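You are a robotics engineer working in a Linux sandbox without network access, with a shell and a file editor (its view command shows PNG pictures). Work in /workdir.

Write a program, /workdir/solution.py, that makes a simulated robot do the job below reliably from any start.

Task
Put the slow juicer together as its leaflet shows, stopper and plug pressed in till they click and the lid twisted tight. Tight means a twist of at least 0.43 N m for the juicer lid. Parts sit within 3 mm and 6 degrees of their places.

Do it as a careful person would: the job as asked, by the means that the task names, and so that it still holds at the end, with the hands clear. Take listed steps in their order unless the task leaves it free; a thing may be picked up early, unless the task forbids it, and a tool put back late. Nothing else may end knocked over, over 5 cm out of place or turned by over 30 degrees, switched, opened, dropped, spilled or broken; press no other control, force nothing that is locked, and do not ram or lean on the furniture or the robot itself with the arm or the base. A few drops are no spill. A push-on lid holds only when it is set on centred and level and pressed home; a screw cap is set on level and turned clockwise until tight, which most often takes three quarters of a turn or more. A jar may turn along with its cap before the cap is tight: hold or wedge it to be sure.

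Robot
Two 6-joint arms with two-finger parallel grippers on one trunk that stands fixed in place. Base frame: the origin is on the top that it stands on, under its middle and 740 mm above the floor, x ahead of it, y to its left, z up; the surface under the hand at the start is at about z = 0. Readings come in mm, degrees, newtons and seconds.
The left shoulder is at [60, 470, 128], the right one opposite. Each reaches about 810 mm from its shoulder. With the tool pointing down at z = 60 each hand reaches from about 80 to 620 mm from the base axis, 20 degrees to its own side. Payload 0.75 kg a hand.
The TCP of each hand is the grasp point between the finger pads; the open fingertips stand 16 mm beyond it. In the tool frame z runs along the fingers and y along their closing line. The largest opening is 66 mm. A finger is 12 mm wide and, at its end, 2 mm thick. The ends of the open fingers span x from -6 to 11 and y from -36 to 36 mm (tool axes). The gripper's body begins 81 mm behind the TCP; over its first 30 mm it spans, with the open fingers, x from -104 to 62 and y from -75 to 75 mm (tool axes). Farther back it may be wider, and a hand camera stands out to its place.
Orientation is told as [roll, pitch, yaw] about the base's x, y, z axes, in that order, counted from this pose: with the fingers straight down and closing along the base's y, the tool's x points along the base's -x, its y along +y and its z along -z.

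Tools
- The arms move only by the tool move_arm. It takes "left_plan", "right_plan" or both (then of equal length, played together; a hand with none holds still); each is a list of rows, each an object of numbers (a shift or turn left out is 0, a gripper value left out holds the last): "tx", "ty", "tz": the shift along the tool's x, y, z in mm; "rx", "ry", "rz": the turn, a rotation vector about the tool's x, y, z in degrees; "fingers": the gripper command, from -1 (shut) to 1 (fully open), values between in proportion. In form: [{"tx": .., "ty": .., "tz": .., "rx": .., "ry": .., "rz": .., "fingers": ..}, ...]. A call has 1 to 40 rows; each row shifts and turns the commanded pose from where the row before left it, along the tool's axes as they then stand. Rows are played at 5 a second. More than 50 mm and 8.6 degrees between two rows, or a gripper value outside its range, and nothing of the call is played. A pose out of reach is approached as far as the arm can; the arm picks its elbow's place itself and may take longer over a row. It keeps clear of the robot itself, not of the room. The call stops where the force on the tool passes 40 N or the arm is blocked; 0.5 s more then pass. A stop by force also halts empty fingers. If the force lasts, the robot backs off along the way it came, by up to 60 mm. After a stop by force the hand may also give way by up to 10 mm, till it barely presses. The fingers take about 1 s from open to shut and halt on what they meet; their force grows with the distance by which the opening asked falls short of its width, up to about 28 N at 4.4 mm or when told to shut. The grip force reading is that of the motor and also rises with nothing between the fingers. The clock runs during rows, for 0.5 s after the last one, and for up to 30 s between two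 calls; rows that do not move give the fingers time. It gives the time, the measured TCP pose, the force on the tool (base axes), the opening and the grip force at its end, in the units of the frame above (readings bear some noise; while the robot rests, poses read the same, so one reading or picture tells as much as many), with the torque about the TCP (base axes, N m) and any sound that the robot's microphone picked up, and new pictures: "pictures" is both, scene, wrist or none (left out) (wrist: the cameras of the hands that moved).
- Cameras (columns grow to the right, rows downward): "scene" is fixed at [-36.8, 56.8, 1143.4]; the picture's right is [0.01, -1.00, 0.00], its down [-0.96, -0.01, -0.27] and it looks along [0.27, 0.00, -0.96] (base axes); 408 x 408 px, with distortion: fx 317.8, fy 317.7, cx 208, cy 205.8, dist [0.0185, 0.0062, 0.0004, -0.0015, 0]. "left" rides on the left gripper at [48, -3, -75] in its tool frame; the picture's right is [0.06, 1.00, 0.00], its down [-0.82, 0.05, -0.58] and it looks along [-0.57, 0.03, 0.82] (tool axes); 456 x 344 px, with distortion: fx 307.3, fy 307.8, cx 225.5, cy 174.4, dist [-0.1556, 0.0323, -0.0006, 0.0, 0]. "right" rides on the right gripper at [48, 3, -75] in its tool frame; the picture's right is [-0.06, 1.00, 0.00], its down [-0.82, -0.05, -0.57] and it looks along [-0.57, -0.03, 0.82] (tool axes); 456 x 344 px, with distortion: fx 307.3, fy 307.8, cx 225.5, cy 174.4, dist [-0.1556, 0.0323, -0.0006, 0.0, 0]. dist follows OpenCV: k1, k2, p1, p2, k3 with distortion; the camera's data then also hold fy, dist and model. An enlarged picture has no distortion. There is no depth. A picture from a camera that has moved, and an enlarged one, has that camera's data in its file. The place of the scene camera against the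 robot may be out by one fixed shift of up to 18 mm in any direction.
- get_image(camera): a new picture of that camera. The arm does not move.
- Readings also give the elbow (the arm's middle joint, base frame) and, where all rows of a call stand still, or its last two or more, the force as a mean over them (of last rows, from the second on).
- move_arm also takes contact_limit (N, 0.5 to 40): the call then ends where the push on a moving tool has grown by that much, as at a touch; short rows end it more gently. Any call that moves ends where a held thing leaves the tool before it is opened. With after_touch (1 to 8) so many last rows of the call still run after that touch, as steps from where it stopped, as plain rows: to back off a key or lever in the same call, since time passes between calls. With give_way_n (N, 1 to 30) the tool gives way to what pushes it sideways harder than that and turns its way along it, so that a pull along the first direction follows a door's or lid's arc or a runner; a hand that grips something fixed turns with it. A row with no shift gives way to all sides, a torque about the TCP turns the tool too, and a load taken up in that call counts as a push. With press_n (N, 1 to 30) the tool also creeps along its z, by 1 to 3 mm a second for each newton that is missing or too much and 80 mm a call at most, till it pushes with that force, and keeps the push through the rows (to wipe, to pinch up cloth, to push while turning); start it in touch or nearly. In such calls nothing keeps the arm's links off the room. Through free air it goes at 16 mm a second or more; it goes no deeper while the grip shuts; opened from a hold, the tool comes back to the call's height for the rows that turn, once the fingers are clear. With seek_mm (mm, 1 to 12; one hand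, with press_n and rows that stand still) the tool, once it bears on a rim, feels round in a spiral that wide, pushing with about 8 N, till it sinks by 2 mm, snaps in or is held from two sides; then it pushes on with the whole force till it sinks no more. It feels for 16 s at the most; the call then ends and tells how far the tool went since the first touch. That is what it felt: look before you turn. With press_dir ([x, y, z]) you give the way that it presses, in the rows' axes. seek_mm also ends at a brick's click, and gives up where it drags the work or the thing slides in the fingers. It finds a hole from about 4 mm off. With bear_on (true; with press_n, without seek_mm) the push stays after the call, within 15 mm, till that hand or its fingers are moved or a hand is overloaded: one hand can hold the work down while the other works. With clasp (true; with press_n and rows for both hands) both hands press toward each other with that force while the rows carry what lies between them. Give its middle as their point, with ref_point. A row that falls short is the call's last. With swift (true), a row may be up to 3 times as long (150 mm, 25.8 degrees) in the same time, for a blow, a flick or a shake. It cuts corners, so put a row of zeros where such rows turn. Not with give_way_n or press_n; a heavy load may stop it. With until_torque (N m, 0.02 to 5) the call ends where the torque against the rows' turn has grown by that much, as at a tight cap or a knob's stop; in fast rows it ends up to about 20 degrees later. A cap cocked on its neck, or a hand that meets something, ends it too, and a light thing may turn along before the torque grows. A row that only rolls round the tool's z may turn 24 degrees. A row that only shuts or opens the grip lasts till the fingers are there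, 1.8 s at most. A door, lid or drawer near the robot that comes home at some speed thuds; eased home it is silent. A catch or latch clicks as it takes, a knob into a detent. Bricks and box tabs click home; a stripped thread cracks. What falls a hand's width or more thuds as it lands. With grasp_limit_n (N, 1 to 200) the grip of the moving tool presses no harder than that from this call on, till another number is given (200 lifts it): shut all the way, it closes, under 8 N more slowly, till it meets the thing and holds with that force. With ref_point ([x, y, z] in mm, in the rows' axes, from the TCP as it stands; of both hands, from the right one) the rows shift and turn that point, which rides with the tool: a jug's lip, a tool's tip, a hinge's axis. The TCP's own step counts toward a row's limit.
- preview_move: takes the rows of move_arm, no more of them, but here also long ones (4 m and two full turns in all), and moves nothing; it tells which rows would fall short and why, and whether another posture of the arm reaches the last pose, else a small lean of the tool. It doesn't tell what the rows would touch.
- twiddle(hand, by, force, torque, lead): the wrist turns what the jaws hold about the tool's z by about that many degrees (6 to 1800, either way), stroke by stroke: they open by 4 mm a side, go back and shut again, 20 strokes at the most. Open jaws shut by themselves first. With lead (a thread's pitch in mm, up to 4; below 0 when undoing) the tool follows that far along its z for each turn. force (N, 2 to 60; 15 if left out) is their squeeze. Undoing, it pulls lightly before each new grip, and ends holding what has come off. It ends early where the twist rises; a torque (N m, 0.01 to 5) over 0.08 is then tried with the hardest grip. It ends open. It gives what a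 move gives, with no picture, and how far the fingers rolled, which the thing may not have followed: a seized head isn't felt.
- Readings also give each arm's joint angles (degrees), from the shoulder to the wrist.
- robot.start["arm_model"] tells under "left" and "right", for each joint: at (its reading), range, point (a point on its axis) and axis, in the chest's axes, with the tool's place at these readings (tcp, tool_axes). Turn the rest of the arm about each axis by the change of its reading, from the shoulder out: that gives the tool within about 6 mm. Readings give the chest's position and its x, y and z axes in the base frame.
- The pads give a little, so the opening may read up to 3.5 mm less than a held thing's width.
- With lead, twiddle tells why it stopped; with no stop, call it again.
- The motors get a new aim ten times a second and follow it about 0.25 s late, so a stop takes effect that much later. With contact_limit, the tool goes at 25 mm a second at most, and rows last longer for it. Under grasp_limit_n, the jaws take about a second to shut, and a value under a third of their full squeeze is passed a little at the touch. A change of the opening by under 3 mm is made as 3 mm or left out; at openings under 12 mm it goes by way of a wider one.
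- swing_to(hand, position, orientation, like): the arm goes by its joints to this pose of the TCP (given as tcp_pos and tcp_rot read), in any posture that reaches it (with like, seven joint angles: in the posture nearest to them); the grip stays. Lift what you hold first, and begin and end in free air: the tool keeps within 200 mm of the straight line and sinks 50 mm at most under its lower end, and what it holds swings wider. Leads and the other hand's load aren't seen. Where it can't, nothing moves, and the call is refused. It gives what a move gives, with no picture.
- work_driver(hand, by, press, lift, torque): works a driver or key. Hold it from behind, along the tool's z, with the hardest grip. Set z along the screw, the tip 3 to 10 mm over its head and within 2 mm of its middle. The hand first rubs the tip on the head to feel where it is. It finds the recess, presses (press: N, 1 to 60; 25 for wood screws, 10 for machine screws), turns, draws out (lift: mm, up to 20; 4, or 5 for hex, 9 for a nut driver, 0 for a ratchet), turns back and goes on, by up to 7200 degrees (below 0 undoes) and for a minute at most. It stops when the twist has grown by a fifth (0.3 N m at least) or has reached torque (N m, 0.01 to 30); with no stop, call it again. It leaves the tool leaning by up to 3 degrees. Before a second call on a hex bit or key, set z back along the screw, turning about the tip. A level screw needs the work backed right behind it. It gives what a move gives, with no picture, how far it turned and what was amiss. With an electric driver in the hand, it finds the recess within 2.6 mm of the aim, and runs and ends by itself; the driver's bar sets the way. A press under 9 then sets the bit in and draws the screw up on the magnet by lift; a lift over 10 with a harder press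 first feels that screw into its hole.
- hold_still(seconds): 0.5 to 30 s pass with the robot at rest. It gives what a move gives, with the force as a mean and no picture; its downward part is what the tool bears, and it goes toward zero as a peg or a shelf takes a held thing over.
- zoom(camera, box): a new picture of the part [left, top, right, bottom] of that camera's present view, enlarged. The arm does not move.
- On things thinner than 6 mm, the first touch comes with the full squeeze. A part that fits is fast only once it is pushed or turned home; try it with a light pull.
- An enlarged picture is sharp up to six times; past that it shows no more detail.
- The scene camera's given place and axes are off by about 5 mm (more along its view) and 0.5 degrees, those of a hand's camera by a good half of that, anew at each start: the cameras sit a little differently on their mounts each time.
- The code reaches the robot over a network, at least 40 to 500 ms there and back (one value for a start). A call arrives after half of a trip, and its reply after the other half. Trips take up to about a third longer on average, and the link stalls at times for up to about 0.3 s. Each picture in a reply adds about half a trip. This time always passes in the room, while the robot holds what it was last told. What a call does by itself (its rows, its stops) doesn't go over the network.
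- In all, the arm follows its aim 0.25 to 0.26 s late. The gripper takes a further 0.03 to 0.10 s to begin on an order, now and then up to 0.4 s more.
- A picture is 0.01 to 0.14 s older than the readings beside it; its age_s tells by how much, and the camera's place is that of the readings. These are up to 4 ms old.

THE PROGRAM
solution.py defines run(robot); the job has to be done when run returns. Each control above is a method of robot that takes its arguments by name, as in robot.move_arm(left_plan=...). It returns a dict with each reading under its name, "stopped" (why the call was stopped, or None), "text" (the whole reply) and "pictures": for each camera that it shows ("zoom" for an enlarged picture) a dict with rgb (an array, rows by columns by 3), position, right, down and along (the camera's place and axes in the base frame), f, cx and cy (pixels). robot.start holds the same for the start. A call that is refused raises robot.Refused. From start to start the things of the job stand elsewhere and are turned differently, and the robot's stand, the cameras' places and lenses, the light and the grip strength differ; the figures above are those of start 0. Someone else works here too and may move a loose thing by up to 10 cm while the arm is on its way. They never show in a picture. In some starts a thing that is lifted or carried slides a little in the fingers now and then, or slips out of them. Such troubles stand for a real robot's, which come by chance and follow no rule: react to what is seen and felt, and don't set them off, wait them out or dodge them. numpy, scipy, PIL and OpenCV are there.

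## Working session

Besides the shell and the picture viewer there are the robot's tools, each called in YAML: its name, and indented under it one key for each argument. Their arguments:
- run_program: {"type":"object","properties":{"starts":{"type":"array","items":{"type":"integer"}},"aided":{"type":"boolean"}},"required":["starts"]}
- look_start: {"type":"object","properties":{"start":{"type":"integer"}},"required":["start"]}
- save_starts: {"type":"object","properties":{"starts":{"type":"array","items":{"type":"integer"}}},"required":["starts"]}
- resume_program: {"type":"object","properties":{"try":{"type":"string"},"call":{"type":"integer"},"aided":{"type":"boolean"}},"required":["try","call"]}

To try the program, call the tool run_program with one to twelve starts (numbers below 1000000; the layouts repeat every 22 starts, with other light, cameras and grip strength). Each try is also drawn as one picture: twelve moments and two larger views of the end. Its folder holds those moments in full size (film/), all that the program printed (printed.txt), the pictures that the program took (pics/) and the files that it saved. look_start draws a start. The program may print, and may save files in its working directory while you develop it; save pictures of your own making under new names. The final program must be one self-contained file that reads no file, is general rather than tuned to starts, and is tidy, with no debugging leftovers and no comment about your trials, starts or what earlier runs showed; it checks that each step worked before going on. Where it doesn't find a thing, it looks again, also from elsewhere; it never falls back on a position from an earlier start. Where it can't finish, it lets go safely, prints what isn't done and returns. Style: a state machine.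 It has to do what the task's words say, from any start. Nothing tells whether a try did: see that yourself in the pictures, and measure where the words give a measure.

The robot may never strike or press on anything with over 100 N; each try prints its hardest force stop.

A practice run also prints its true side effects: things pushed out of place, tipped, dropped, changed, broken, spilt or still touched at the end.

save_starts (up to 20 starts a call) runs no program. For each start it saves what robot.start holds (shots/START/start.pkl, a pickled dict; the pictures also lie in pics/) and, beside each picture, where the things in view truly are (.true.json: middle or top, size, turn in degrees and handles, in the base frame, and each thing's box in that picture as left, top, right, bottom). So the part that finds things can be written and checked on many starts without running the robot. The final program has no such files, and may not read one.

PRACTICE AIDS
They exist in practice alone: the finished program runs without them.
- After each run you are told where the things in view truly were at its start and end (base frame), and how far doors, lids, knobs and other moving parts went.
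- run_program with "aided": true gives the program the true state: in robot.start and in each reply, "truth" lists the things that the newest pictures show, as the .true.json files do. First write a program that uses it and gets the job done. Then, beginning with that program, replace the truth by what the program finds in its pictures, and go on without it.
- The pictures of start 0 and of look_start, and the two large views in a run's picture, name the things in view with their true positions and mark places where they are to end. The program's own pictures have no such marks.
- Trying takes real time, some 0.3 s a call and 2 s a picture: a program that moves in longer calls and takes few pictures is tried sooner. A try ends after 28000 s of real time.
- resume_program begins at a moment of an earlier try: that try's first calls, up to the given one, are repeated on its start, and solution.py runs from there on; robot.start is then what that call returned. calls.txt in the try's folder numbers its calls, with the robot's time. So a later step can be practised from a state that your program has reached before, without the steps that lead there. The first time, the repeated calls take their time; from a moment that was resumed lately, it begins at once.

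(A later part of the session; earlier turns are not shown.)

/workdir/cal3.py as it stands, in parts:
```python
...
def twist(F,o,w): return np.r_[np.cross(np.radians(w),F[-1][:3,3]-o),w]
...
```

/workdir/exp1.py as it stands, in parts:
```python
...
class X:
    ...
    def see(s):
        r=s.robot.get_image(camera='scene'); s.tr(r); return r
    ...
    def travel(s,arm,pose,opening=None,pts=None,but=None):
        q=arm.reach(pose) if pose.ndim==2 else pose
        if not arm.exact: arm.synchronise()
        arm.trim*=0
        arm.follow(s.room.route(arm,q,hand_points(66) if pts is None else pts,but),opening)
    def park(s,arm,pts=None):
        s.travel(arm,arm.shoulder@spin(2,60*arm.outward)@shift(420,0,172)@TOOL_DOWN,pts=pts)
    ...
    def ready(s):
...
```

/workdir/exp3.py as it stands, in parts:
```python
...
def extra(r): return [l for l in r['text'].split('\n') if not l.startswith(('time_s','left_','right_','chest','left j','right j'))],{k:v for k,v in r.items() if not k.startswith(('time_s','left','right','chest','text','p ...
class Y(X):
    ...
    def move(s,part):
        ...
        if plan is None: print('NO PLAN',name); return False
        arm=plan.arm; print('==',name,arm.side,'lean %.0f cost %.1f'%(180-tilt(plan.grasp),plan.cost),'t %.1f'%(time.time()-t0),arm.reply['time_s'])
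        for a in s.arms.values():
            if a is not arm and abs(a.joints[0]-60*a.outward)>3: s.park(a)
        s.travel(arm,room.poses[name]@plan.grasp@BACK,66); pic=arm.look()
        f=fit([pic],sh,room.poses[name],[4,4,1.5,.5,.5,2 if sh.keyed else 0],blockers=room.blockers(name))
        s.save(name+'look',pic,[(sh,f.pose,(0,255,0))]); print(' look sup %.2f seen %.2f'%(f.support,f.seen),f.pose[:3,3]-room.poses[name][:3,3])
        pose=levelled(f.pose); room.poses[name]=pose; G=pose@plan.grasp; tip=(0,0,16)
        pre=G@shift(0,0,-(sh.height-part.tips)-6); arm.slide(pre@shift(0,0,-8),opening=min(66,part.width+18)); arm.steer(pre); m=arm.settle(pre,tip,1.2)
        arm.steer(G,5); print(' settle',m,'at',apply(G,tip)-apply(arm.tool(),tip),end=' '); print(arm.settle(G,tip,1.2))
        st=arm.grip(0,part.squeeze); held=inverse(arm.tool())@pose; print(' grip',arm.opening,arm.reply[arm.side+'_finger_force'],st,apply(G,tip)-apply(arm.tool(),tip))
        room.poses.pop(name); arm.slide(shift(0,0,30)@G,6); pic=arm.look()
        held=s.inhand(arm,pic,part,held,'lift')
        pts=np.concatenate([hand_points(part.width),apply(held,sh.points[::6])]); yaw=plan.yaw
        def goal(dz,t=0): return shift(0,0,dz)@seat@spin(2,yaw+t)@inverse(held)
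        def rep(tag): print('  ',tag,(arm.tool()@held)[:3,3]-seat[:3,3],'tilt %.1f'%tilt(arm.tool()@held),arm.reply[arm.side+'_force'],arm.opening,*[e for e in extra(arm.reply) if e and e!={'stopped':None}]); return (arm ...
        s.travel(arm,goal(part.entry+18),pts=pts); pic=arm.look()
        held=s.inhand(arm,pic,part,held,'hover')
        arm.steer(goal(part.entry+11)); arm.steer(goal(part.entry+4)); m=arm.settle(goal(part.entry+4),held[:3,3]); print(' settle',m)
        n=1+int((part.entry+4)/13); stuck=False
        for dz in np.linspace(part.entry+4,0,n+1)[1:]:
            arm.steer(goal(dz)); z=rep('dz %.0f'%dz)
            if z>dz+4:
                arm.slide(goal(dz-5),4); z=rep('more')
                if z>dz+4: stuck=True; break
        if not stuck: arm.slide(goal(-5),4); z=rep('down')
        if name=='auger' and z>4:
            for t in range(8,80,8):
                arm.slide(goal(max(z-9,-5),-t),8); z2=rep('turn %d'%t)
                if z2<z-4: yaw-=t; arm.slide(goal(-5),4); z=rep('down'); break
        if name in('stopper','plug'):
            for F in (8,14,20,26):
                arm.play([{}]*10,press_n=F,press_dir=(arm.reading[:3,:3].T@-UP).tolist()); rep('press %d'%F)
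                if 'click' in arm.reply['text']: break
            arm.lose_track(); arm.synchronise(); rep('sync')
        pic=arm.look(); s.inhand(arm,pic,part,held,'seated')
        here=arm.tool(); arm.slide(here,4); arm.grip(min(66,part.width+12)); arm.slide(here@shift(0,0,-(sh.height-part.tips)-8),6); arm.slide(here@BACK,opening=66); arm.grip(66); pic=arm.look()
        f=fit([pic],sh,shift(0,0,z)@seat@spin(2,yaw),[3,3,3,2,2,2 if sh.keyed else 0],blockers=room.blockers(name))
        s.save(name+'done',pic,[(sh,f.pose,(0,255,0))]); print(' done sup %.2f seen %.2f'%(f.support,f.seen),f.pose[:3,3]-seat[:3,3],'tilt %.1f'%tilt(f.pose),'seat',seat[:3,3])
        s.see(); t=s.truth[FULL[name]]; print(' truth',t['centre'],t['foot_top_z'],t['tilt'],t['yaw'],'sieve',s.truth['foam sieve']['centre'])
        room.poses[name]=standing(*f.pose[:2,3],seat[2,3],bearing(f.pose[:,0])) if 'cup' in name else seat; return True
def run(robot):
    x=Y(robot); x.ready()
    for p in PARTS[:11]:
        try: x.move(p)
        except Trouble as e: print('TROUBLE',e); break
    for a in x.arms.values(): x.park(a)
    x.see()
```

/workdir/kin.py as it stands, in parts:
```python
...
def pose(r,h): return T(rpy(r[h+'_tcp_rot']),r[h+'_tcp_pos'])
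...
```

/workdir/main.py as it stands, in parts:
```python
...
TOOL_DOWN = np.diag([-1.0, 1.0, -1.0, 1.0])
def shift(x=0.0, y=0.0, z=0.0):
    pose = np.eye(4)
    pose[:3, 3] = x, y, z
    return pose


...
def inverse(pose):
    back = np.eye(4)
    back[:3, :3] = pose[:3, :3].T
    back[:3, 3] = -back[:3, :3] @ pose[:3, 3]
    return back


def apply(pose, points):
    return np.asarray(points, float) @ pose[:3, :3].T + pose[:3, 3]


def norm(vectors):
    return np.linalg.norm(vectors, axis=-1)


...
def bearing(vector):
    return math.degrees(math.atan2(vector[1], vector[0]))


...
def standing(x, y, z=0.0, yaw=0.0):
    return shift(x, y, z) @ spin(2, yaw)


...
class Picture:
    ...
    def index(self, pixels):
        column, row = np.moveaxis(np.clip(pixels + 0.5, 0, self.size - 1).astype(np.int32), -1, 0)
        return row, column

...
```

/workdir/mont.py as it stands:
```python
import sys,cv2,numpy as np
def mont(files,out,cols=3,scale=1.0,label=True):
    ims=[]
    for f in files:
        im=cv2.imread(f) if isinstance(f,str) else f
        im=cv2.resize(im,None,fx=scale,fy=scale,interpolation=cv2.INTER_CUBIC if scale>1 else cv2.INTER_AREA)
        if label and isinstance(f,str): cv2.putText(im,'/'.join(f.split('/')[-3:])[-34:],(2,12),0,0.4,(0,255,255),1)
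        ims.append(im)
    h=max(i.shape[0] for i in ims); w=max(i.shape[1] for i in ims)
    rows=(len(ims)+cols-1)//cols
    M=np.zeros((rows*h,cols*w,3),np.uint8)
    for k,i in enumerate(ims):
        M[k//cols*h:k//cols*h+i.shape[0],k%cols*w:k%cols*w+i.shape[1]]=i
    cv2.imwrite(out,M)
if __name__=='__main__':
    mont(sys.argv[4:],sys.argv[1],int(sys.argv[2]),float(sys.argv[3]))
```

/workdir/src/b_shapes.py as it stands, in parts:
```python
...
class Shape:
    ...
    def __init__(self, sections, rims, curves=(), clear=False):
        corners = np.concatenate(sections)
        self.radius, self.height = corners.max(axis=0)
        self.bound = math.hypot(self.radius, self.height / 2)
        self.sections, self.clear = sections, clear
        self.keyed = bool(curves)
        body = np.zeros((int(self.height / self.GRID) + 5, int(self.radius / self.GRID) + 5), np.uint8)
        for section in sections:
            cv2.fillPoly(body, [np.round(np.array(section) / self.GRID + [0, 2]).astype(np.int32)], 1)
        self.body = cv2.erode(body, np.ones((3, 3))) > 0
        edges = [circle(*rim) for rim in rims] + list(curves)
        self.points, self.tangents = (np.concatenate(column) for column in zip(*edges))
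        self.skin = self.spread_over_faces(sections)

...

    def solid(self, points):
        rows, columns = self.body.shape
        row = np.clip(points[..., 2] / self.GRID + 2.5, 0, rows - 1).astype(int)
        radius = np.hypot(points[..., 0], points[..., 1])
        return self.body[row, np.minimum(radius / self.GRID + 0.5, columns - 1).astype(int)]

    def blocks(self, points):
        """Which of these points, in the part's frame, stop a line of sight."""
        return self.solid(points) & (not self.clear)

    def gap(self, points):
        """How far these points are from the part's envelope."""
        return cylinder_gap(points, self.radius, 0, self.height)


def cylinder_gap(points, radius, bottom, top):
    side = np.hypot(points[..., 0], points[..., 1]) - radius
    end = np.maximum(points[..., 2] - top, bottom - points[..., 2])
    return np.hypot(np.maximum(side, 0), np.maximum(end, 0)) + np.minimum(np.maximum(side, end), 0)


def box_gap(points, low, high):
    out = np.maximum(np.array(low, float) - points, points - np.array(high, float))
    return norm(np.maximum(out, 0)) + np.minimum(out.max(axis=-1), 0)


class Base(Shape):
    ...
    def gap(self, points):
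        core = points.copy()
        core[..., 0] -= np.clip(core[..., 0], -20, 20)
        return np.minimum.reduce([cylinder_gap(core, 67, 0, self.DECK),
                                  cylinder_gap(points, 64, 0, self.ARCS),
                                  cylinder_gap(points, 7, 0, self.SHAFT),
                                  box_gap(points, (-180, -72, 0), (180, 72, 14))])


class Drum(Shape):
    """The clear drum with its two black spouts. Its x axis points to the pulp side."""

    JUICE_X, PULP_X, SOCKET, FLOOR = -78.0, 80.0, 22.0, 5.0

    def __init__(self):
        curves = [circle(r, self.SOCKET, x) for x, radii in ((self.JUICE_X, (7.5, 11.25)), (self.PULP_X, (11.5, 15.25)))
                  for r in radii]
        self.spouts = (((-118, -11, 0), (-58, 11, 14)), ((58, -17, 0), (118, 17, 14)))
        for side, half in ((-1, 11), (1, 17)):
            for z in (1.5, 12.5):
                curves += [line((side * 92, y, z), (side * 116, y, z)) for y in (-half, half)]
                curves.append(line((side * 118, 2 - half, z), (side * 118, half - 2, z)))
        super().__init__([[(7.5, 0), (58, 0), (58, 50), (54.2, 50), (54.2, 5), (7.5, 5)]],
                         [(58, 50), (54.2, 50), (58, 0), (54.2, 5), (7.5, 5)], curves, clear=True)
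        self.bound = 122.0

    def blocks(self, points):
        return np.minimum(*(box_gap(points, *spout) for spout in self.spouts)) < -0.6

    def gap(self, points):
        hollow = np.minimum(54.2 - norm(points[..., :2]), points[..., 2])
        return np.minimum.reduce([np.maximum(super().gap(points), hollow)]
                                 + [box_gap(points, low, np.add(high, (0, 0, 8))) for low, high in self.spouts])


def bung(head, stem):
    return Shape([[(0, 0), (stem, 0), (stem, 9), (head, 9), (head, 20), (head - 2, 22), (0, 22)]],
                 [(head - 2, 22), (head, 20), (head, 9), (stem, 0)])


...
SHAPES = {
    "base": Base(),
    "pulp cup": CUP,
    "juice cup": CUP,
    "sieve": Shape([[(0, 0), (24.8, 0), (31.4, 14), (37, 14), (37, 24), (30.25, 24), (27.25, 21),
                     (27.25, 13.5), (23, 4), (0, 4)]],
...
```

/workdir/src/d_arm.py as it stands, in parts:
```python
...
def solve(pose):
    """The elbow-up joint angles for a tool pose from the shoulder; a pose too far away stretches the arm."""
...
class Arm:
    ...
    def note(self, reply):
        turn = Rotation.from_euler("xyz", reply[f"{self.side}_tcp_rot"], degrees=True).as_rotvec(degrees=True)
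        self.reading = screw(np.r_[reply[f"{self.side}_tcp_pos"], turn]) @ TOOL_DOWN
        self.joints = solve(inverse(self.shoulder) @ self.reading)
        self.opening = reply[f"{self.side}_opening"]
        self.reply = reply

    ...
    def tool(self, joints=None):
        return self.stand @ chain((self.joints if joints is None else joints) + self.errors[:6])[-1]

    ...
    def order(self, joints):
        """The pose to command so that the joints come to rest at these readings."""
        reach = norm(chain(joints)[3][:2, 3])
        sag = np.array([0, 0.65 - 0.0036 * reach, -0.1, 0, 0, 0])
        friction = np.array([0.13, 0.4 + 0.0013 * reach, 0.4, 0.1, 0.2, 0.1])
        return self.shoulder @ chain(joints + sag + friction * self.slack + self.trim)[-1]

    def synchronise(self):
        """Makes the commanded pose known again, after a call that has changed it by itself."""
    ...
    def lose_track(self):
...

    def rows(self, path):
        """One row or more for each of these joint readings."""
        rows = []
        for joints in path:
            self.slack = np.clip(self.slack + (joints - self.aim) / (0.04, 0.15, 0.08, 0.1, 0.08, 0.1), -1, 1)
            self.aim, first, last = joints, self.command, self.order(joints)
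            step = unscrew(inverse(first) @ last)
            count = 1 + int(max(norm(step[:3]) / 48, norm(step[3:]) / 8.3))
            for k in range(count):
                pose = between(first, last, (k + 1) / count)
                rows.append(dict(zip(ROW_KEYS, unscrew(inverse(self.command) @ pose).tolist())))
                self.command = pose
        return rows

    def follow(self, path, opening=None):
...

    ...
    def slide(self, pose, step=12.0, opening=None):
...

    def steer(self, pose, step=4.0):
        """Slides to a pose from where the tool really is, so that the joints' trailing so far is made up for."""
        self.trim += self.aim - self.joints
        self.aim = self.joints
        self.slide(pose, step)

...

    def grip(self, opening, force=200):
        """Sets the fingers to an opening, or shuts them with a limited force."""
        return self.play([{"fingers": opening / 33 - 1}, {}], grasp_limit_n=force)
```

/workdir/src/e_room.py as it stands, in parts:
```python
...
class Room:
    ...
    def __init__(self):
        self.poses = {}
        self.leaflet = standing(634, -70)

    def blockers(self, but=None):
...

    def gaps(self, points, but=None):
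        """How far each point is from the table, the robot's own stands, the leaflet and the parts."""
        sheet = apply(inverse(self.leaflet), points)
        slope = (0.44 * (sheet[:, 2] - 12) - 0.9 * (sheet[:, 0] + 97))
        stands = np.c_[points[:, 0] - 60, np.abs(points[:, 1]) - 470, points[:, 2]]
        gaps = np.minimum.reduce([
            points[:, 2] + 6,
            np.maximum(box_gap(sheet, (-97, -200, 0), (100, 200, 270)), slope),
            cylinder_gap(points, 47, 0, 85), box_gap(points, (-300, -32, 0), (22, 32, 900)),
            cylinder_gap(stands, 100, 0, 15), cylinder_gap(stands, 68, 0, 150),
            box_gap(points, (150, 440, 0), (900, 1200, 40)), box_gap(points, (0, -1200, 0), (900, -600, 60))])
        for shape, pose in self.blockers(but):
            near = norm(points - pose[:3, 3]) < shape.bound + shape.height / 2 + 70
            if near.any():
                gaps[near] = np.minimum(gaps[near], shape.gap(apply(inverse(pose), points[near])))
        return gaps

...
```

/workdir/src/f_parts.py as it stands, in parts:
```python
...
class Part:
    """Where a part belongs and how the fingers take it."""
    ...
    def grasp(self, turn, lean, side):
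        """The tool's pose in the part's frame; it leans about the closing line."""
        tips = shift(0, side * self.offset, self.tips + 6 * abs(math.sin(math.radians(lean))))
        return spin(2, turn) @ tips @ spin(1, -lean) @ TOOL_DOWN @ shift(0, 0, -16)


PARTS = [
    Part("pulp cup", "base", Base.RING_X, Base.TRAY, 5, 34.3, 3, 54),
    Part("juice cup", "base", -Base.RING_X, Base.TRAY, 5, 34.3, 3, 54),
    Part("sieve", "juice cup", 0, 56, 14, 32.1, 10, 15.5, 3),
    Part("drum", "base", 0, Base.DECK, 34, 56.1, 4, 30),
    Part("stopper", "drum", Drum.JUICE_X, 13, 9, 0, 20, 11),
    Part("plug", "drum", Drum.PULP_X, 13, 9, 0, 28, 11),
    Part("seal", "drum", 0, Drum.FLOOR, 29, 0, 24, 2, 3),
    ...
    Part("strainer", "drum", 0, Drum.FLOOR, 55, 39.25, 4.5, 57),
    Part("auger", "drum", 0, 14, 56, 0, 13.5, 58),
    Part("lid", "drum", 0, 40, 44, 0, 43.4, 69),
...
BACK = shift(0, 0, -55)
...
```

```bash
cd /workdir; cut -c1-220 runs/014_start0/printed.txt
```

```text
== pulp cup right lean 0 cost 0.0 t 0.1 8.5
 look sup 0.86 seen 0.58 [ 0.4  -0.13 -0.55]
 settle [-0.09  0.25 -0.46] at [ 0.45  0.54 -0.65] [ 0.45  0.54 -0.65]
 grip 3.0 27.9 None [ 0.7   0.42 -0.12]
  lift sup 0.89 seen 0.26 [ 1.14 -2.38 -0.2   1.49  0.03 -0.66] tilt 1.8 open 2.7
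  hover sup 0.96 seen 0.26 [ 0.06  0.02  0.08  0.16  0.16 -0.03] tilt 0.9 open 2.7
 settle [0.03 0.38 0.9 ]
   dz 0 [-0.28 -0.15  1.  ] tilt 0.2 [2.0, 2.4, 4.4] 2.7
   down [ 0.07  0.67 -0.49] tilt 0.2 [0.4, 0.1, 16.8] 2.7
  seated sup 0.96 seen 0.26 [ 0.03  0.02  0.01  0.05  0.03 -0.01] tilt 0.2 open 2.7
 done sup 0.93 seen 0.50 [-1.   -0.53 -0.74] tilt 0.2 seat [ 320. -202.   12.]
 truth [319.0, -203.0, 47.0] [12.0, 82.0] 0 -59.0 sieve [182.0, 53.0, 12.0]
== juice cup right lean 10 cost 0.3 t 0.2 45.9
 look sup 0.95 seen 0.56 [ 0.88 -0.07 -0.69]
 settle [ 0.5   0.   -1.97] at [-0.67 -1.66  0.14] [-0.49  0.01  0.89]
 grip 3.3 28.1 None [-0.87  0.93  0.84]
  lift sup 0.96 seen 0.24 [ 1.65  0.08 -0.21  0.38 -0.24  0.96] tilt 0.5 open 3.3
  hover sup 0.98 seen 0.24 [ 0.08  0.01 -0.07 -0.36  0.01  0.07] tilt 0.9 open 3.3
 settle [-0.81 -0.15 -2.63]
   dz 0 [-0.2   0.52 -0.04] tilt 0.2 [2.3, 6.6, 5.7] 3.3
   down [-0.45  1.05 -0.52] tilt 0.3 [2.2, 2.9, 11.2] 3.3
  seated sup 0.97 seen 0.24 [-0.   -0.03  0.12  0.28  0.15 -0.03] tilt 0.3 open 3.3
 done sup 0.95 seen 0.57 [-1.37  1.6  -0.63] tilt 0.2 seat [320.  62.  12.]
 truth [318.0, 63.0, 47.0] [12.0, 82.0] 0 72.0 sieve [182.0, 53.0, 12.0]
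== sieve left lean 30 cost 8.0 t 1.7 14.6
 look sup 0.99 seen 0.57 [-0.33 -0.55 -0.42]
 settle [0.29 1.04 1.47] at [ 0.17 -0.04 -0.84] [ 0.17 -0.04 -0.84]
 grip 6.6 4.4 None [-0.95 -0.43 -0.05]
  lift sup 0.72 seen 0.30 [-1.3   0.    2.61 10.8   0.12  1.51] tilt 10.2 open 6.6
  hover sup 0.74 seen 0.29 [-0.1   0.01 -0.03  0.2   0.53  0.13] tilt 1.1 open 6.6
 settle [0.21 0.08 0.85]
   dz 9 [-0.13 -0.45 10.9 ] tilt 0.4 [0.6, -1.4, 5.3] 6.6
   dz 0 [ 0.15 -0.77 -0.6 ] tilt 0.1 [-0.7, -1.4, 4.0] 6.6
   down [ 0.83 -0.2  -4.49] tilt 0.4 [-1.5, -0.3, 6.1] 7.2
  seated sup 0.76 seen 0.29 [-0.67  0.05 -0.88  3.18  1.24  1.2 ] tilt 3.6 open 7.2
 done sup 0.97 seen 0.59 [-0.   -2.19 -0.69] tilt 0.4 seat [318.63  63.6   68.  ]
 truth [319.0, 62.0, 80.0] [68.0, 92.0] 0 -138.0 sieve [319.0, 62.0, 80.0]
== drum left lean 10 cost 0.5 t 0.2 145.0
 look sup 0.73 seen 0.50 [ 0.82  0.17 -0.69]
 settle [-0.01 -0.7   0.57] at [-0.62  0.45 -1.07] [-0.62  0.45 -1.07]
 grip 2.4 27.8 None [-0.15 -0.27 -0.18]
  lift sup 0.72 seen 0.27 [-0.38  1.34  0.88  1.26 -0.03  3.91] tilt 0.8 open 2.4
  hover sup 0.67 seen 0.26 [ 0.16 -0.51 -1.18 -1.41 -0.31 -0.03] tilt 1.9 open 2.4
 settle [ 0.39  0.22 -0.88]
   dz 25 [ 0.56 -0.18 24.28] tilt 0.0 [12.8, -27.6, 4.7] 2.4
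   dz 13 [ 0.25  1.17 13.49] tilt 0.1 [14.2, -25.3, 4.5] 2.4
   dz 0 [ 0.55 -0.47  1.99] tilt 0.3 [11.1, -19.5, 3.2] 2.4
   down [ 0.74 -0.85  0.03] tilt 0.6 [10.6, -19.0, 0.8] 2.4
  seated sup 0.66 seen 0.26 [ 0.07 -0.08 -0.27 -0.38 -0.17  0.17] tilt 0.7 open 2.4
 done sup 0.55 seen 0.51 [-0.08 -0.78 -0.72] tilt 0.3 seat [320. -70. 105.]
 truth [320.0, -71.0, 130.0] [105.0, 155.0] 0 -89.0 sieve [319.0, 62.0, 80.0]
== stopper left lean 0 cost 1.1 t 0.2 179.6
 look sup 0.84 seen 0.62 [-0.16 -0.79 -1.2 ]
 settle [-1.02 -0.28 -0.7 ] at [-0.85 -0.41  0.67] [-0.85 -0.41  0.67]
 grip 17.7 28.2 None [ 0.56 -0.02  0.89]
  lift sup 0.74 seen 0.46 [-0.35 -0.49  0.61 -0.73  0.16  0.01] tilt 1.0 open 17.7
  hover sup 0.78 seen 0.51 [ 0.21  0.11 -0.4   0.37 -0.31 -0.  ] tilt 0.9 open 18.0
 settle [ 0.16 -0.05  1.47]
   dz 6 [-0.36 -0.61  7.02] tilt 0.2 [11.5, -21.7, 5.7] 18.3
   dz 0 [-0.41 -0.49  7.  ] tilt 1.1 [11.3, -20.2, 8.7] 18.3
   more [-0.41 -0.41  4.93] tilt 1.2 [6.8, -10.6, 4.7] 18.3
   press 8 [ 0.22 -0.23  0.83] tilt 1.7 [7.2, -13.4, 11.2] 18.3
   press 14 [ 0.48 -0.71  0.42] tilt 2.9 [5.3, -9.6, 19.3] 18.3
   press 20 [ 0.43 -1.2  -0.09] tilt 4.0 [2.9, -7.0, 24.9] 18.3 ['heard: snap'] {'stopped': None, 'heard': 'snap'}
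   press 26 [ 0.88 -2.05  0.01] tilt 4.8 [3.2, -5.7, 31.8] 18.3
   sync [ 0.78 -2.15  0.52] tilt 4.8 [1.2, -3.7, 3.9] 18.3
  seated sup 0.68 seen 0.51 [-0.02  0.01 -0.16  1.34  2.89 -0.  ] tilt 1.7 open 18.3
 done sup 0.81 seen 0.65 [-0.4   0.42  0.48] tilt 0.3 seat [320.   8. 118.]
 truth [320.0, 9.0, 130.0] [119.0, 141.0] 0 59.0 sieve [327.0, 67.0, 87.0]
== plug right lean 0 cost 1.8 t 0.4 101.1
 look sup 0.84 seen 0.61 [ 0.31  1.1  -1.58]
 settle [ 0.02 -0.04  1.5 ] at [-0.64 -0.55 -0.47] [-0.64 -0.55 -0.47]
 grip 25.5 28.1 None [-0.57 -0.04 -0.08]
  lift sup 0.76 seen 0.48 [ 0.39 -0.39 -1.5  -1.16  1.72 -0.01] tilt 1.7 open 25.5
  hover sup 0.70 seen 0.45 [-0.39 -0.37  1.17  1.26 -1.52 -0.01] tilt 1.4 open 26.1
 settle [-0.05 -0.22 -0.33]
   dz 6 [-0.6   1.1   5.66] tilt 0.2 [3.1, 3.4, 6.0] 26.4
   dz 0 [-0.8   0.08  1.72] tilt 0.2 [-0.4, 2.0, 4.2] 26.4
   down [-0.33  0.56  1.25] tilt 0.3 [4.3, 7.3, 17.8] 26.4
   press 8 [-0.28  0.62  1.27] tilt 0.5 [2.9, 4.6, 15.0] 26.4
   press 14 [-0.3   0.97  1.11] tilt 0.8 [3.2, 5.6, 20.5] 26.4
   press 20 [-0.22  1.05  0.04] tilt 1.3 [2.5, 3.3, 26.0] 26.4 ['heard: snap'] {'stopped': None, 'heard': 'snap'}
   press 26 [ 0.47  1.81 -0.06] tilt 2.1 [1.5, 3.1, 32.1] 26.4
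   sync [0.47 1.81 0.04] tilt 2.1 [2.0, 2.1, 2.2] 26.4
  seated sup 0.77 seen 0.48 [ 0.07  0.05 -0.33 -1.23  1.73 -0.  ] tilt 0.0 open 26.4
 done sup 0.79 seen 0.62 [-0.43  0.96 -0.29] tilt 0.2 seat [ 320. -150.  118.]
 truth [319.0, -150.0, 130.0] [119.0, 141.0] 0 90.0 sieve [327.0, 67.0, 87.0]
NO PLAN seal
== cage right lean 20 cost 6.1 t 1.0 278.8
 look sup 0.81 seen 0.49 [-0.1   0.74 -1.26]
 settle [-0.36  0.44 -0.23] at [-0.14 -0.72 -0.66] [-0.14 -0.72 -0.66]
 grip 2.7 28.3 None [ 0.19 -0.17 -0.07]
  lift sup 0.86 seen 0.19 [1.3  0.7  0.39 0.14 0.42 1.2 ] tilt 0.6 open 2.7
  hover sup 0.89 seen 0.19 [-0.1  -0.19  0.77 -0.14 -0.14  0.1 ] tilt 0.7 open 2.7
 settle [ 0.41 -0.01 -0.82]
   dz 37 [-0.17  0.84 35.8 ] tilt 0.2 [9.9, 19.7, 6.3] 2.7
   dz 24 [-0.25  0.26 28.91] tilt 0.2 [7.5, 14.7, 5.4] 2.7
   more [ 0.1  -0.05 22.79] tilt 0.2 [6.4, 17.3, 5.1] 2.7
   dz 12 [-0.01 -0.21 12.51] tilt 0.1 [3.8, 9.6, 5.4] 2.7
   dz 0 [ 0.63  0.71 -1.49] tilt 0.3 [0.9, 3.8, 5.9] 2.7
   down [ 0.67  0.79 -1.71] tilt 0.2 [3.1, 11.5, 20.0] 2.7
  seated sup 0.90 seen 0.19 [ 0.1   0.14 -0.85 -0.02  0.18 -0.14] tilt 0.4 open 2.7
 done sup 0.88 seen 0.45 [ 0.74  0.27 -1.3 ] tilt 0.1 seat [320. -70. 110.]
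 truth [321.0, -70.0, 138.0] [110.0, 165.0] 0 -2.0 sieve [327.0, 67.0, 87.0]
== strainer right lean 20 cost 6.8 t 0.7 315.9
 look sup 0.93 seen 0.44 [-0.5   0.45 -0.81]
 settle [-0.33 -0.06  0.9 ] at [-1.32 -0.93 -4.64] [ 0.2   0.16 -0.  ]
 grip 4.2 28.0 None [ 0.14 -0.04 -0.37]
  lift sup 0.90 seen 0.21 [ 1.19 -0.02  0.44  1.07 -0.08  1.01] tilt 1.4 open 4.2
  hover sup 0.92 seen 0.22 [ 0.09 -0.01 -0.49 -0.29  0.15 -0.08] tilt 1.2 open 4.2
 settle [-0.3   0.16 -1.72]
   dz 47 [ 0.55  0.55 47.58] tilt 0.1 [9.9, 22.3, 8.2] 4.2
   dz 35 [-0.62  0.3  35.16] tilt 0.2 [7.8, 17.7, 5.3] 4.2
   dz 24 [-0.03  0.38 24.84] tilt 0.2 [8.2, 20.0, 6.8] 4.2
   dz 12 [-0.35 -1.82 10.76] tilt 0.2 [-1.4, -3.0, -6.8] 4.2
   dz 0 [0.72 2.21 5.44] tilt 0.6 [3.1, 6.5, 5.8] 4.2
   more [1.03 3.   1.1 ] tilt 0.9 [2.2, 5.2, 5.3] 4.2
   down [0.83 2.82 0.7 ] tilt 0.8 [1.7, 4.6, 4.2] 4.2
  seated sup 0.97 seen 0.22 [ 0.1   0.21 -0.84 -0.14  0.09 -0.13] tilt 0.6 open 4.2
 done sup 0.92 seen 0.47 [ 0.26  4.22 -0.88] tilt 0.5 seat [320. -70. 110.]
 truth [321.0, -66.0, 143.0] [110.0, 175.0] 0 164.0 sieve [327.0, 67.0, 87.0]
== auger right lean 20 cost 6.4 t 0.4 381.5
 look sup 0.97 seen 0.59 [ 0.39  0.42 -1.72]
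 settle [ 0.09  0.32 -0.86] at [-0.47  1.26  1.74] [-0.42 -0.04  1.59]
 grip 12.9 28.1 None [-0.01 -0.81  1.29]
  lift sup 0.82 seen 0.30 [ 0.9   0.47 -0.61 -0.03 -1.81  0.01] tilt 1.7 open 12.9
  hover sup 0.88 seen 0.31 [ 0.99 -0.19 -3.18  1.64  1.58  0.15] tilt 1.5 open 12.9
 settle [-0.03  0.22 -1.05]
   dz 48 [ 0.8   3.11 48.05] tilt 0.4 [11.5, 22.4, 8.4] 12.9
   dz 36 [ 0.27 -0.25 34.67] tilt 0.2 [10.0, 21.1, 6.7] 12.9
   dz 24 [ 0.9  -0.23 24.29] tilt 0.1 [10.8, 21.4, 5.6] 12.9
   dz 12 [ 0.91  1.54 16.56] tilt 1.2 [11.6, 20.6, 8.2] 12.9
   more [ 0.99  1.66 16.24] tilt 1.5 [9.9, 17.9, 10.4] 12.9
   turn 8 [ 1.13  1.83 16.52] tilt 1.3 [-2.6, -4.9, 5.9] 12.9
   turn 16 [ 1.3   1.26 16.83] tilt 1.2 [-9.0, -15.7, -2.4] 12.9
   turn 24 [ 1.45  1.17 16.71] tilt 1.5 [-9.2, -16.8, -2.9] 12.9
   turn 32 [ 1.65  0.7  16.31] tilt 1.1 [-10.8, -19.7, -2.5] 12.9
   turn 40 [1.48 0.95 8.28] tilt 0.5 [-12.0, -21.7, -10.4] 12.9
   down [ 1.42  0.33 -0.59] tilt 0.7 [14.0, 23.9, 8.7] 12.9
  seated sup 0.88 seen 0.31 [-0.33 -0.01  0.9   0.46  0.58  0.05] tilt 1.2 open 12.9
TROUBLE the right arm does not reach there
```

```bash
cd /workdir; python -c "
from mont import mont; import glob
f=sorted(glob.glob('runs/014_start0/d*.jpg')); mont(f[11:15]+f[18:20]+f[22:26]+f[27:28]+sorted(glob.glob('runs/014_start1/d*.jpg'))[-1:],'tmp/a.png',4,.46)"; ls runs/014_start0/pics | tr '\n' ' '
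```

```text
000_left.json 000_left.png 000_right.json 000_right.png 000_scene.json 000_scene.png 009_scene.json 009_scene.png 011_right.json 011_right.png 019_right.json 019_right.png 022_right.json 022_right.png 029_right.json 029_right.png 036_right.json 036_right.png 037_scene.json 037_scene.png 039_right.json 039_right.png 050_right.json 050_right.png 053_right.json 053_right.png 069_right.json 069_right.png 076_right.json 076_right.png 077_scene.json 077_scene.png 084_left.json 084_left.png 093_left.json 093_left.png 096_left.json 096_left.png 103_left.json 103_left.png 109_left.json 109_left.png 110_scene.json 110_scene.png 112_left.json 112_left.png 119_left.json 119_left.png 122_left.json 122_left.png 129_left.json 129_left.png 136_left.json 136_left.png 137_scene.json 137_scene.png 139_left.json 139_left.png 146_left.json 146_left.png 148_left.json 148_left.png 164_left.json 164_left.png 171_left.json 171_left.png 172_scene.json 172_scene.png 176_right.json 176_right.png 182_right.json 182_right.png 185_right.json 185_right.png 197_right.json 197_right.png 203_right.json 203_right.png 204_scene.json 204_scene.png 206_right.json 206_right.png 212_right.json 212_right.png 215_right.json 215_right.png 226_right.json 226_right.png 233_right.json 233_right.png 234_scene.json 234_scene.png 237_right.json 237_right.png 249_right.json 249_right.png 253_right.json 253_right.png 271_right.json 271_right.png 277_right.json 277_right.png 278_scene.json 278_scene.png 280_right.json 280_right.png 287_right.json 287_right.png 290_right.json 290_right.png 310_right.json 310_right.png 316_scene.json 316_scene.png 
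```

View /workdir/tmp/a.png

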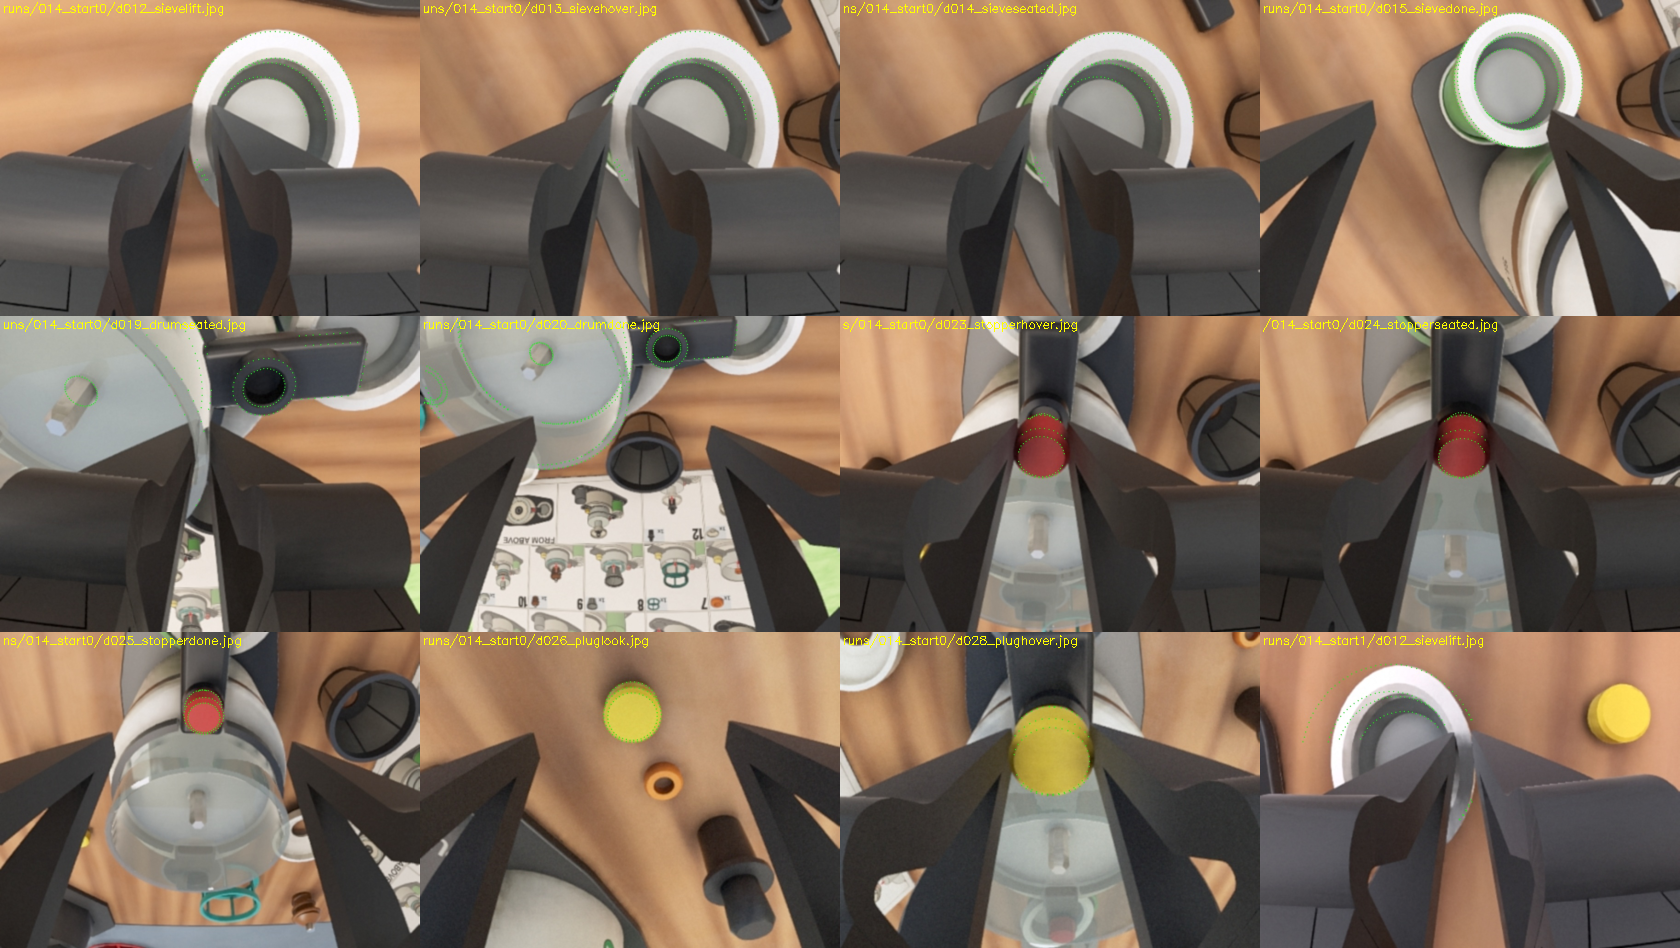

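```bash
cd /workdir
python - <<'EOF'
p='src/b_shapes.py'; s=open(p).read()
s=s.replace("""        self.body = cv2.erode(body, np.ones((3, 3))) > 0
""","""        self.body = cv2.erode(body, np.ones((3, 3))) > 0
        self.distance = cv2.distanceTransform(1 - np.pad(body, (0, 160)), cv2.DIST_L2, 5) * self.GRID
""")
s=s.replace('''    def solid(self, points):
        rows, columns = self.body.shape
        row = np.clip(points[..., 2] / self.GRID + 2.5, 0, rows - 1).astype(int)
        radius = np.hypot(points[..., 0], points[..., 1])
        return self.body[row, np.minimum(radius / self.GRID + 0.5, columns - 1).astype(int)]
''','''    def look_up(self, table, points):
        rows, columns = table.shape
        row = np.clip(points[..., 2] / self.GRID + 2.5, 0, rows - 1).astype(int)
        radius = np.hypot(points[..., 0], points[..., 1])
        return table[row, np.minimum(radius / self.GRID + 0.5, columns - 1).astype(int)]
''').replace("self.solid(points)","self.look_up(self.body, points)")
s=s.replace('''    def gap(self, points):
        """How far these points are from the part's envelope."""
        return cylinder_gap(points, self.radius, 0, self.height)
''','''    def gap(self, points, hollow=False):
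        """How far these points are from the part's envelope or, where they may enter it, from its walls."""
        gap = cylinder_gap(points, self.radius, 0, self.height)
        return np.maximum(gap, self.look_up(self.distance, points)) if hollow else gap
''')
s=s.replace('''    def gap(self, points):
        core''','''    def gap(self, points, hollow=False):
        core''').replace("""cylinder_gap(points, 64, 0, self.ARCS),
""","""np.maximum(cylinder_gap(points, 64, 0, self.ARCS), 58 - norm(points[..., :2])),
""").replace("cylinder_gap(core, 67, 0, self.DECK)","cylinder_gap(core, 67, 0, self.DECK - 3)")
a=s.index("    def gap(self, points):\n        hollow"); b=s.index("def bung")
s=s[:a]+'''    def gap(self, points, hollow=False):
        wall = super().gap(points)
        if hollow:
            wall = np.maximum(wall, 54.2 - norm(points[..., :2]))
        return np.minimum.reduce([wall] + [box_gap(points, *spout) for spout in self.spouts])


'''+s[b:]
s=s.replace("-78.0, 80.0, 22.0, 5.0","-78.0, 80.0, 22.5, 5.0")
open(p,'w').write(s)
p='src/e_room.py'; s=open(p).read()
s=s.replace("        self.poses = {}\n","        self.poses, self.seated = {}, set()\n")
s=s.replace("""        for shape, pose in self.blockers(but):
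            near = norm(points - pose[:3, 3]) < shape.bound + shape.height / 2 + 70
            if near.any():
                gaps[near] = np.minimum(gaps[near], shape.gap(apply(inverse(pose), points[near])))
""","""        for name, pose in self.poses.items():
            shape = SHAPES[name]
            near = norm(points - pose[:3, 3]) < shape.bound + shape.height / 2 + 70
            if name != but and near.any():
                gaps[near] = np.minimum(gaps[near], shape.gap(apply(inverse(pose), points[near]), name in self.seated))
""")
open(p,'w').write(s)
p='src/d_arm.py'; s=open(p).read()
a=s.index("    def steer("); b=s.index("    def grip(")
s=s[:a]+'''    def correct(self, pose):
        """Slides to a pose from where the tool really is, so that the joints' trailing so far is made up for."""
        self.trim += self.aim - self.joints
        self.aim = self.joints
        self.slide(pose, 4)

    def steer(self, pose, point, step=4.0):
        """Slides on toward a pose, and makes up for the way that a point riding with the tool has strayed.

        Level errors go to the waist and wrist, so that the heavy joints keep their direction and their friction.
        """
        stray = apply(self.tool(self.aim), point) - apply(self.tool(), point)
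        self.nudge(point, stray[:2])
        self.slide(shift(0, 0, float(np.clip(stray[2], -8, 8))) @ pose, step)

    def settle(self, pose, point, tolerance=0.5):
        """Brings a point that rides with the tool straight over or under its place in this pose; returns the miss."""
        for _ in range(7):
            miss = apply(pose, point) - apply(self.tool(), point)
            if norm(miss[:2]) < tolerance:
                return miss
            self.nudge(point, miss[:2])
            self.follow([self.aim])
        return apply(pose, point) - apply(self.tool(), point)

    def nudge(self, point, miss):
        """Adds a small level correction by the waist and wrist, whose friction is least."""
        share = np.array([1, 0, 0, 0.5, 1, 0])
        rates = np.array([apply(self.tool(self.joints + step), point) - apply(self.tool(), point)
                          for step in np.diag(share)])[:, :2]
        step = 0.8 * share * (rates @ np.linalg.solve(rates.T @ rates + 0.3 * np.eye(2), miss))
        self.slack = np.clip(self.slack + step / (0.08, 1, 1, 0.3, 0.3, 1), -1, 1)
        self.trim += step

'''+s[b:]
s=s.replace("(0.04, 0.15, 0.08, 0.1, 0.08, 0.1)","(0.06, 0.5, 0.2, 0.2, 0.2, 0.2)").replace("0.4 + 0.0013 * reach, 0.4,","0.45 + 0.0014 * reach, 0.45,")
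open(p,'w').write(s)
p='src/f_parts.py'; s=open(p).read()
s=s.replace("32.1, 10, 15.5, 3)","32.1, 10, 11, 8)").replace("shift(0, 0, -16)\n","shift(-2.5, 0, -16)\n").replace("Drum.JUICE_X, 13,","Drum.JUICE_X, 14,").replace("Drum.PULP_X, 13,","Drum.PULP_X, 14,")
s=s.replace("""Part("auger", "drum", 0, 14, 56,""","""Part("auger", "drum", 0, 14, 52,""")
open(p,'w').write(s)

s=open('exp3.py').read()
s=s.replace("arm.steer(pre); m=","arm.correct(pre); m=").replace("arm.steer(G,5);","arm.steer(G,tip,5);").replace("arm.steer(goal(part.entry+11)); arm.steer(goal(part.entry+4));","arm.correct(goal(part.entry+13)); rep('corr'); arm.steer(goal(part.entry+4),held[:3,3]); rep('st');").replace("arm.steer(goal(dz));","arm.steer(goal(dz),held[:3,3]);")
s=s.replace("goal(part.entry+18)","goal(part.entry+22)").replace("arm.slide(goal(dz-5),4)","arm.slide(shift(0,0,-5)@arm.tool(arm.aim),4)").replace("if not stuck: arm.slide(goal(-5),4);","if not stuck: arm.slide(shift(0,0,-3-max(z,0))@arm.tool(arm.aim),4);")
s=s.replace("for F in (8,14,20,26):","for F in (10,15,20,25,30):").replace("if 'click' in arm.reply['text']: break","if 'snap' in arm.reply['text']: break")
s=s.replace("arm.slide(here@BACK,opening=66)","arm.follow([solve(inverse(arm.stand)@here@shift(0,0,-k))-arm.errors[:6] for k in (35,45,55)],66)")
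s=s.replace("else seat; return True","else seat; room.seated.add(name); return True")
s=s.replace("for t in range(8,80,8):","for t in [*range(7,36,7),*range(28,-43,-7)]:").replace("if z2<z-4:","if z2<z-3:")
a=s.index("def run(")
s=s[:a]+'''    def twist(s):
        arm=s.arms['right']; s.park(s.arms['left']); lid=s.room.poses['lid']; part=PARTS[10]
        s.room.poses['lid']=lid=shift(0,0,s.truth['juicer lid']['foot_top_z'][0]-lid[2,3])@lid
        G=standing(*lid[:3,3],bearing(lid[:3,3]-arm.shoulder[:3,3]))@shift(0,0,62)@TOOL_DOWN@shift(0,0,-16); tip=(0,0,16)
        s.travel(arm,G@shift(0,0,-45),66); arm.correct(G@shift(0,0,-34)); arm.steer(G,tip); print(arm.settle(G,tip))
        for tq in (.3,.45,.55):
            r=s.robot.twiddle(hand='right',by=500,force=28,torque=tq,lead=3); arm.note(r); print(tq,extra(r),r['right_wrist_torque'],arm.joints,apply(arm.tool(),tip)-apply(G,tip)); s.see(); print(s.truth['juicer lid'],s.truth['juicer base'])
        arm.lose_track(); arm.synchronise(); arm.grip(66); arm.slide(shift(0,0,40)@arm.tool())
        s.room.poses['lid']=lid=shift(0,0,s.truth['juicer lid']['foot_top_z'][0]-lid[2,3])@lid
class Spy:
    def __init__(s,r): s._r=r; s.start=r.start; s.Refused=r.Refused; s.n=0; s.last={}
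    def __getattr__(s,name):
        def f(**k):
            r=getattr(s._r,name)(**k); s.n+=1
            for t in r.get('truth',[]):
                c=np.array(t['centre']); o=s.last.get(t['name'])
                if o is not None and norm(c-o)>1.5 and min(norm(c-r.get(h+'_tcp_pos',[0,0,9e3])) for h in ('left','right'))>(0 if t['name']=='foam sieve' and 60<c[2]<95 else 80): print('    [%d] moved'%s.n,t['name'],o,c,t['tilt'])
                if o is None or norm(c-o)>1.5: s.last[t['name']]=c
            if r.get('heard') or r.get('stopped'): print('    [%d]'%s.n,r.get('heard'),r.get('stopped'))
            return r
        return f
def run(robot):
    x=Y(Spy(robot)); x.ready()
    for p in PARTS:
        try:
            x.move(p)
            if p.name=='lid': x.twist()
        except Trouble as e: print('TROUBLE',e); break
    for a in x.arms.values(): x.park(a)
    x.see()
'''
open('exp3.py','w').write(s)
s=open('exp1.py').read()
s=s.replace("        if not arm.exact:","        if q is None: q=solve(inverse(arm.stand)@pose)-arm.errors[:6]; print('   reach?',q)\n        if not arm.exact:")
open('exp1.py','w').write(s)
EOF
./build.sh; python -c "import exp3"
```

```text
(no output)
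```

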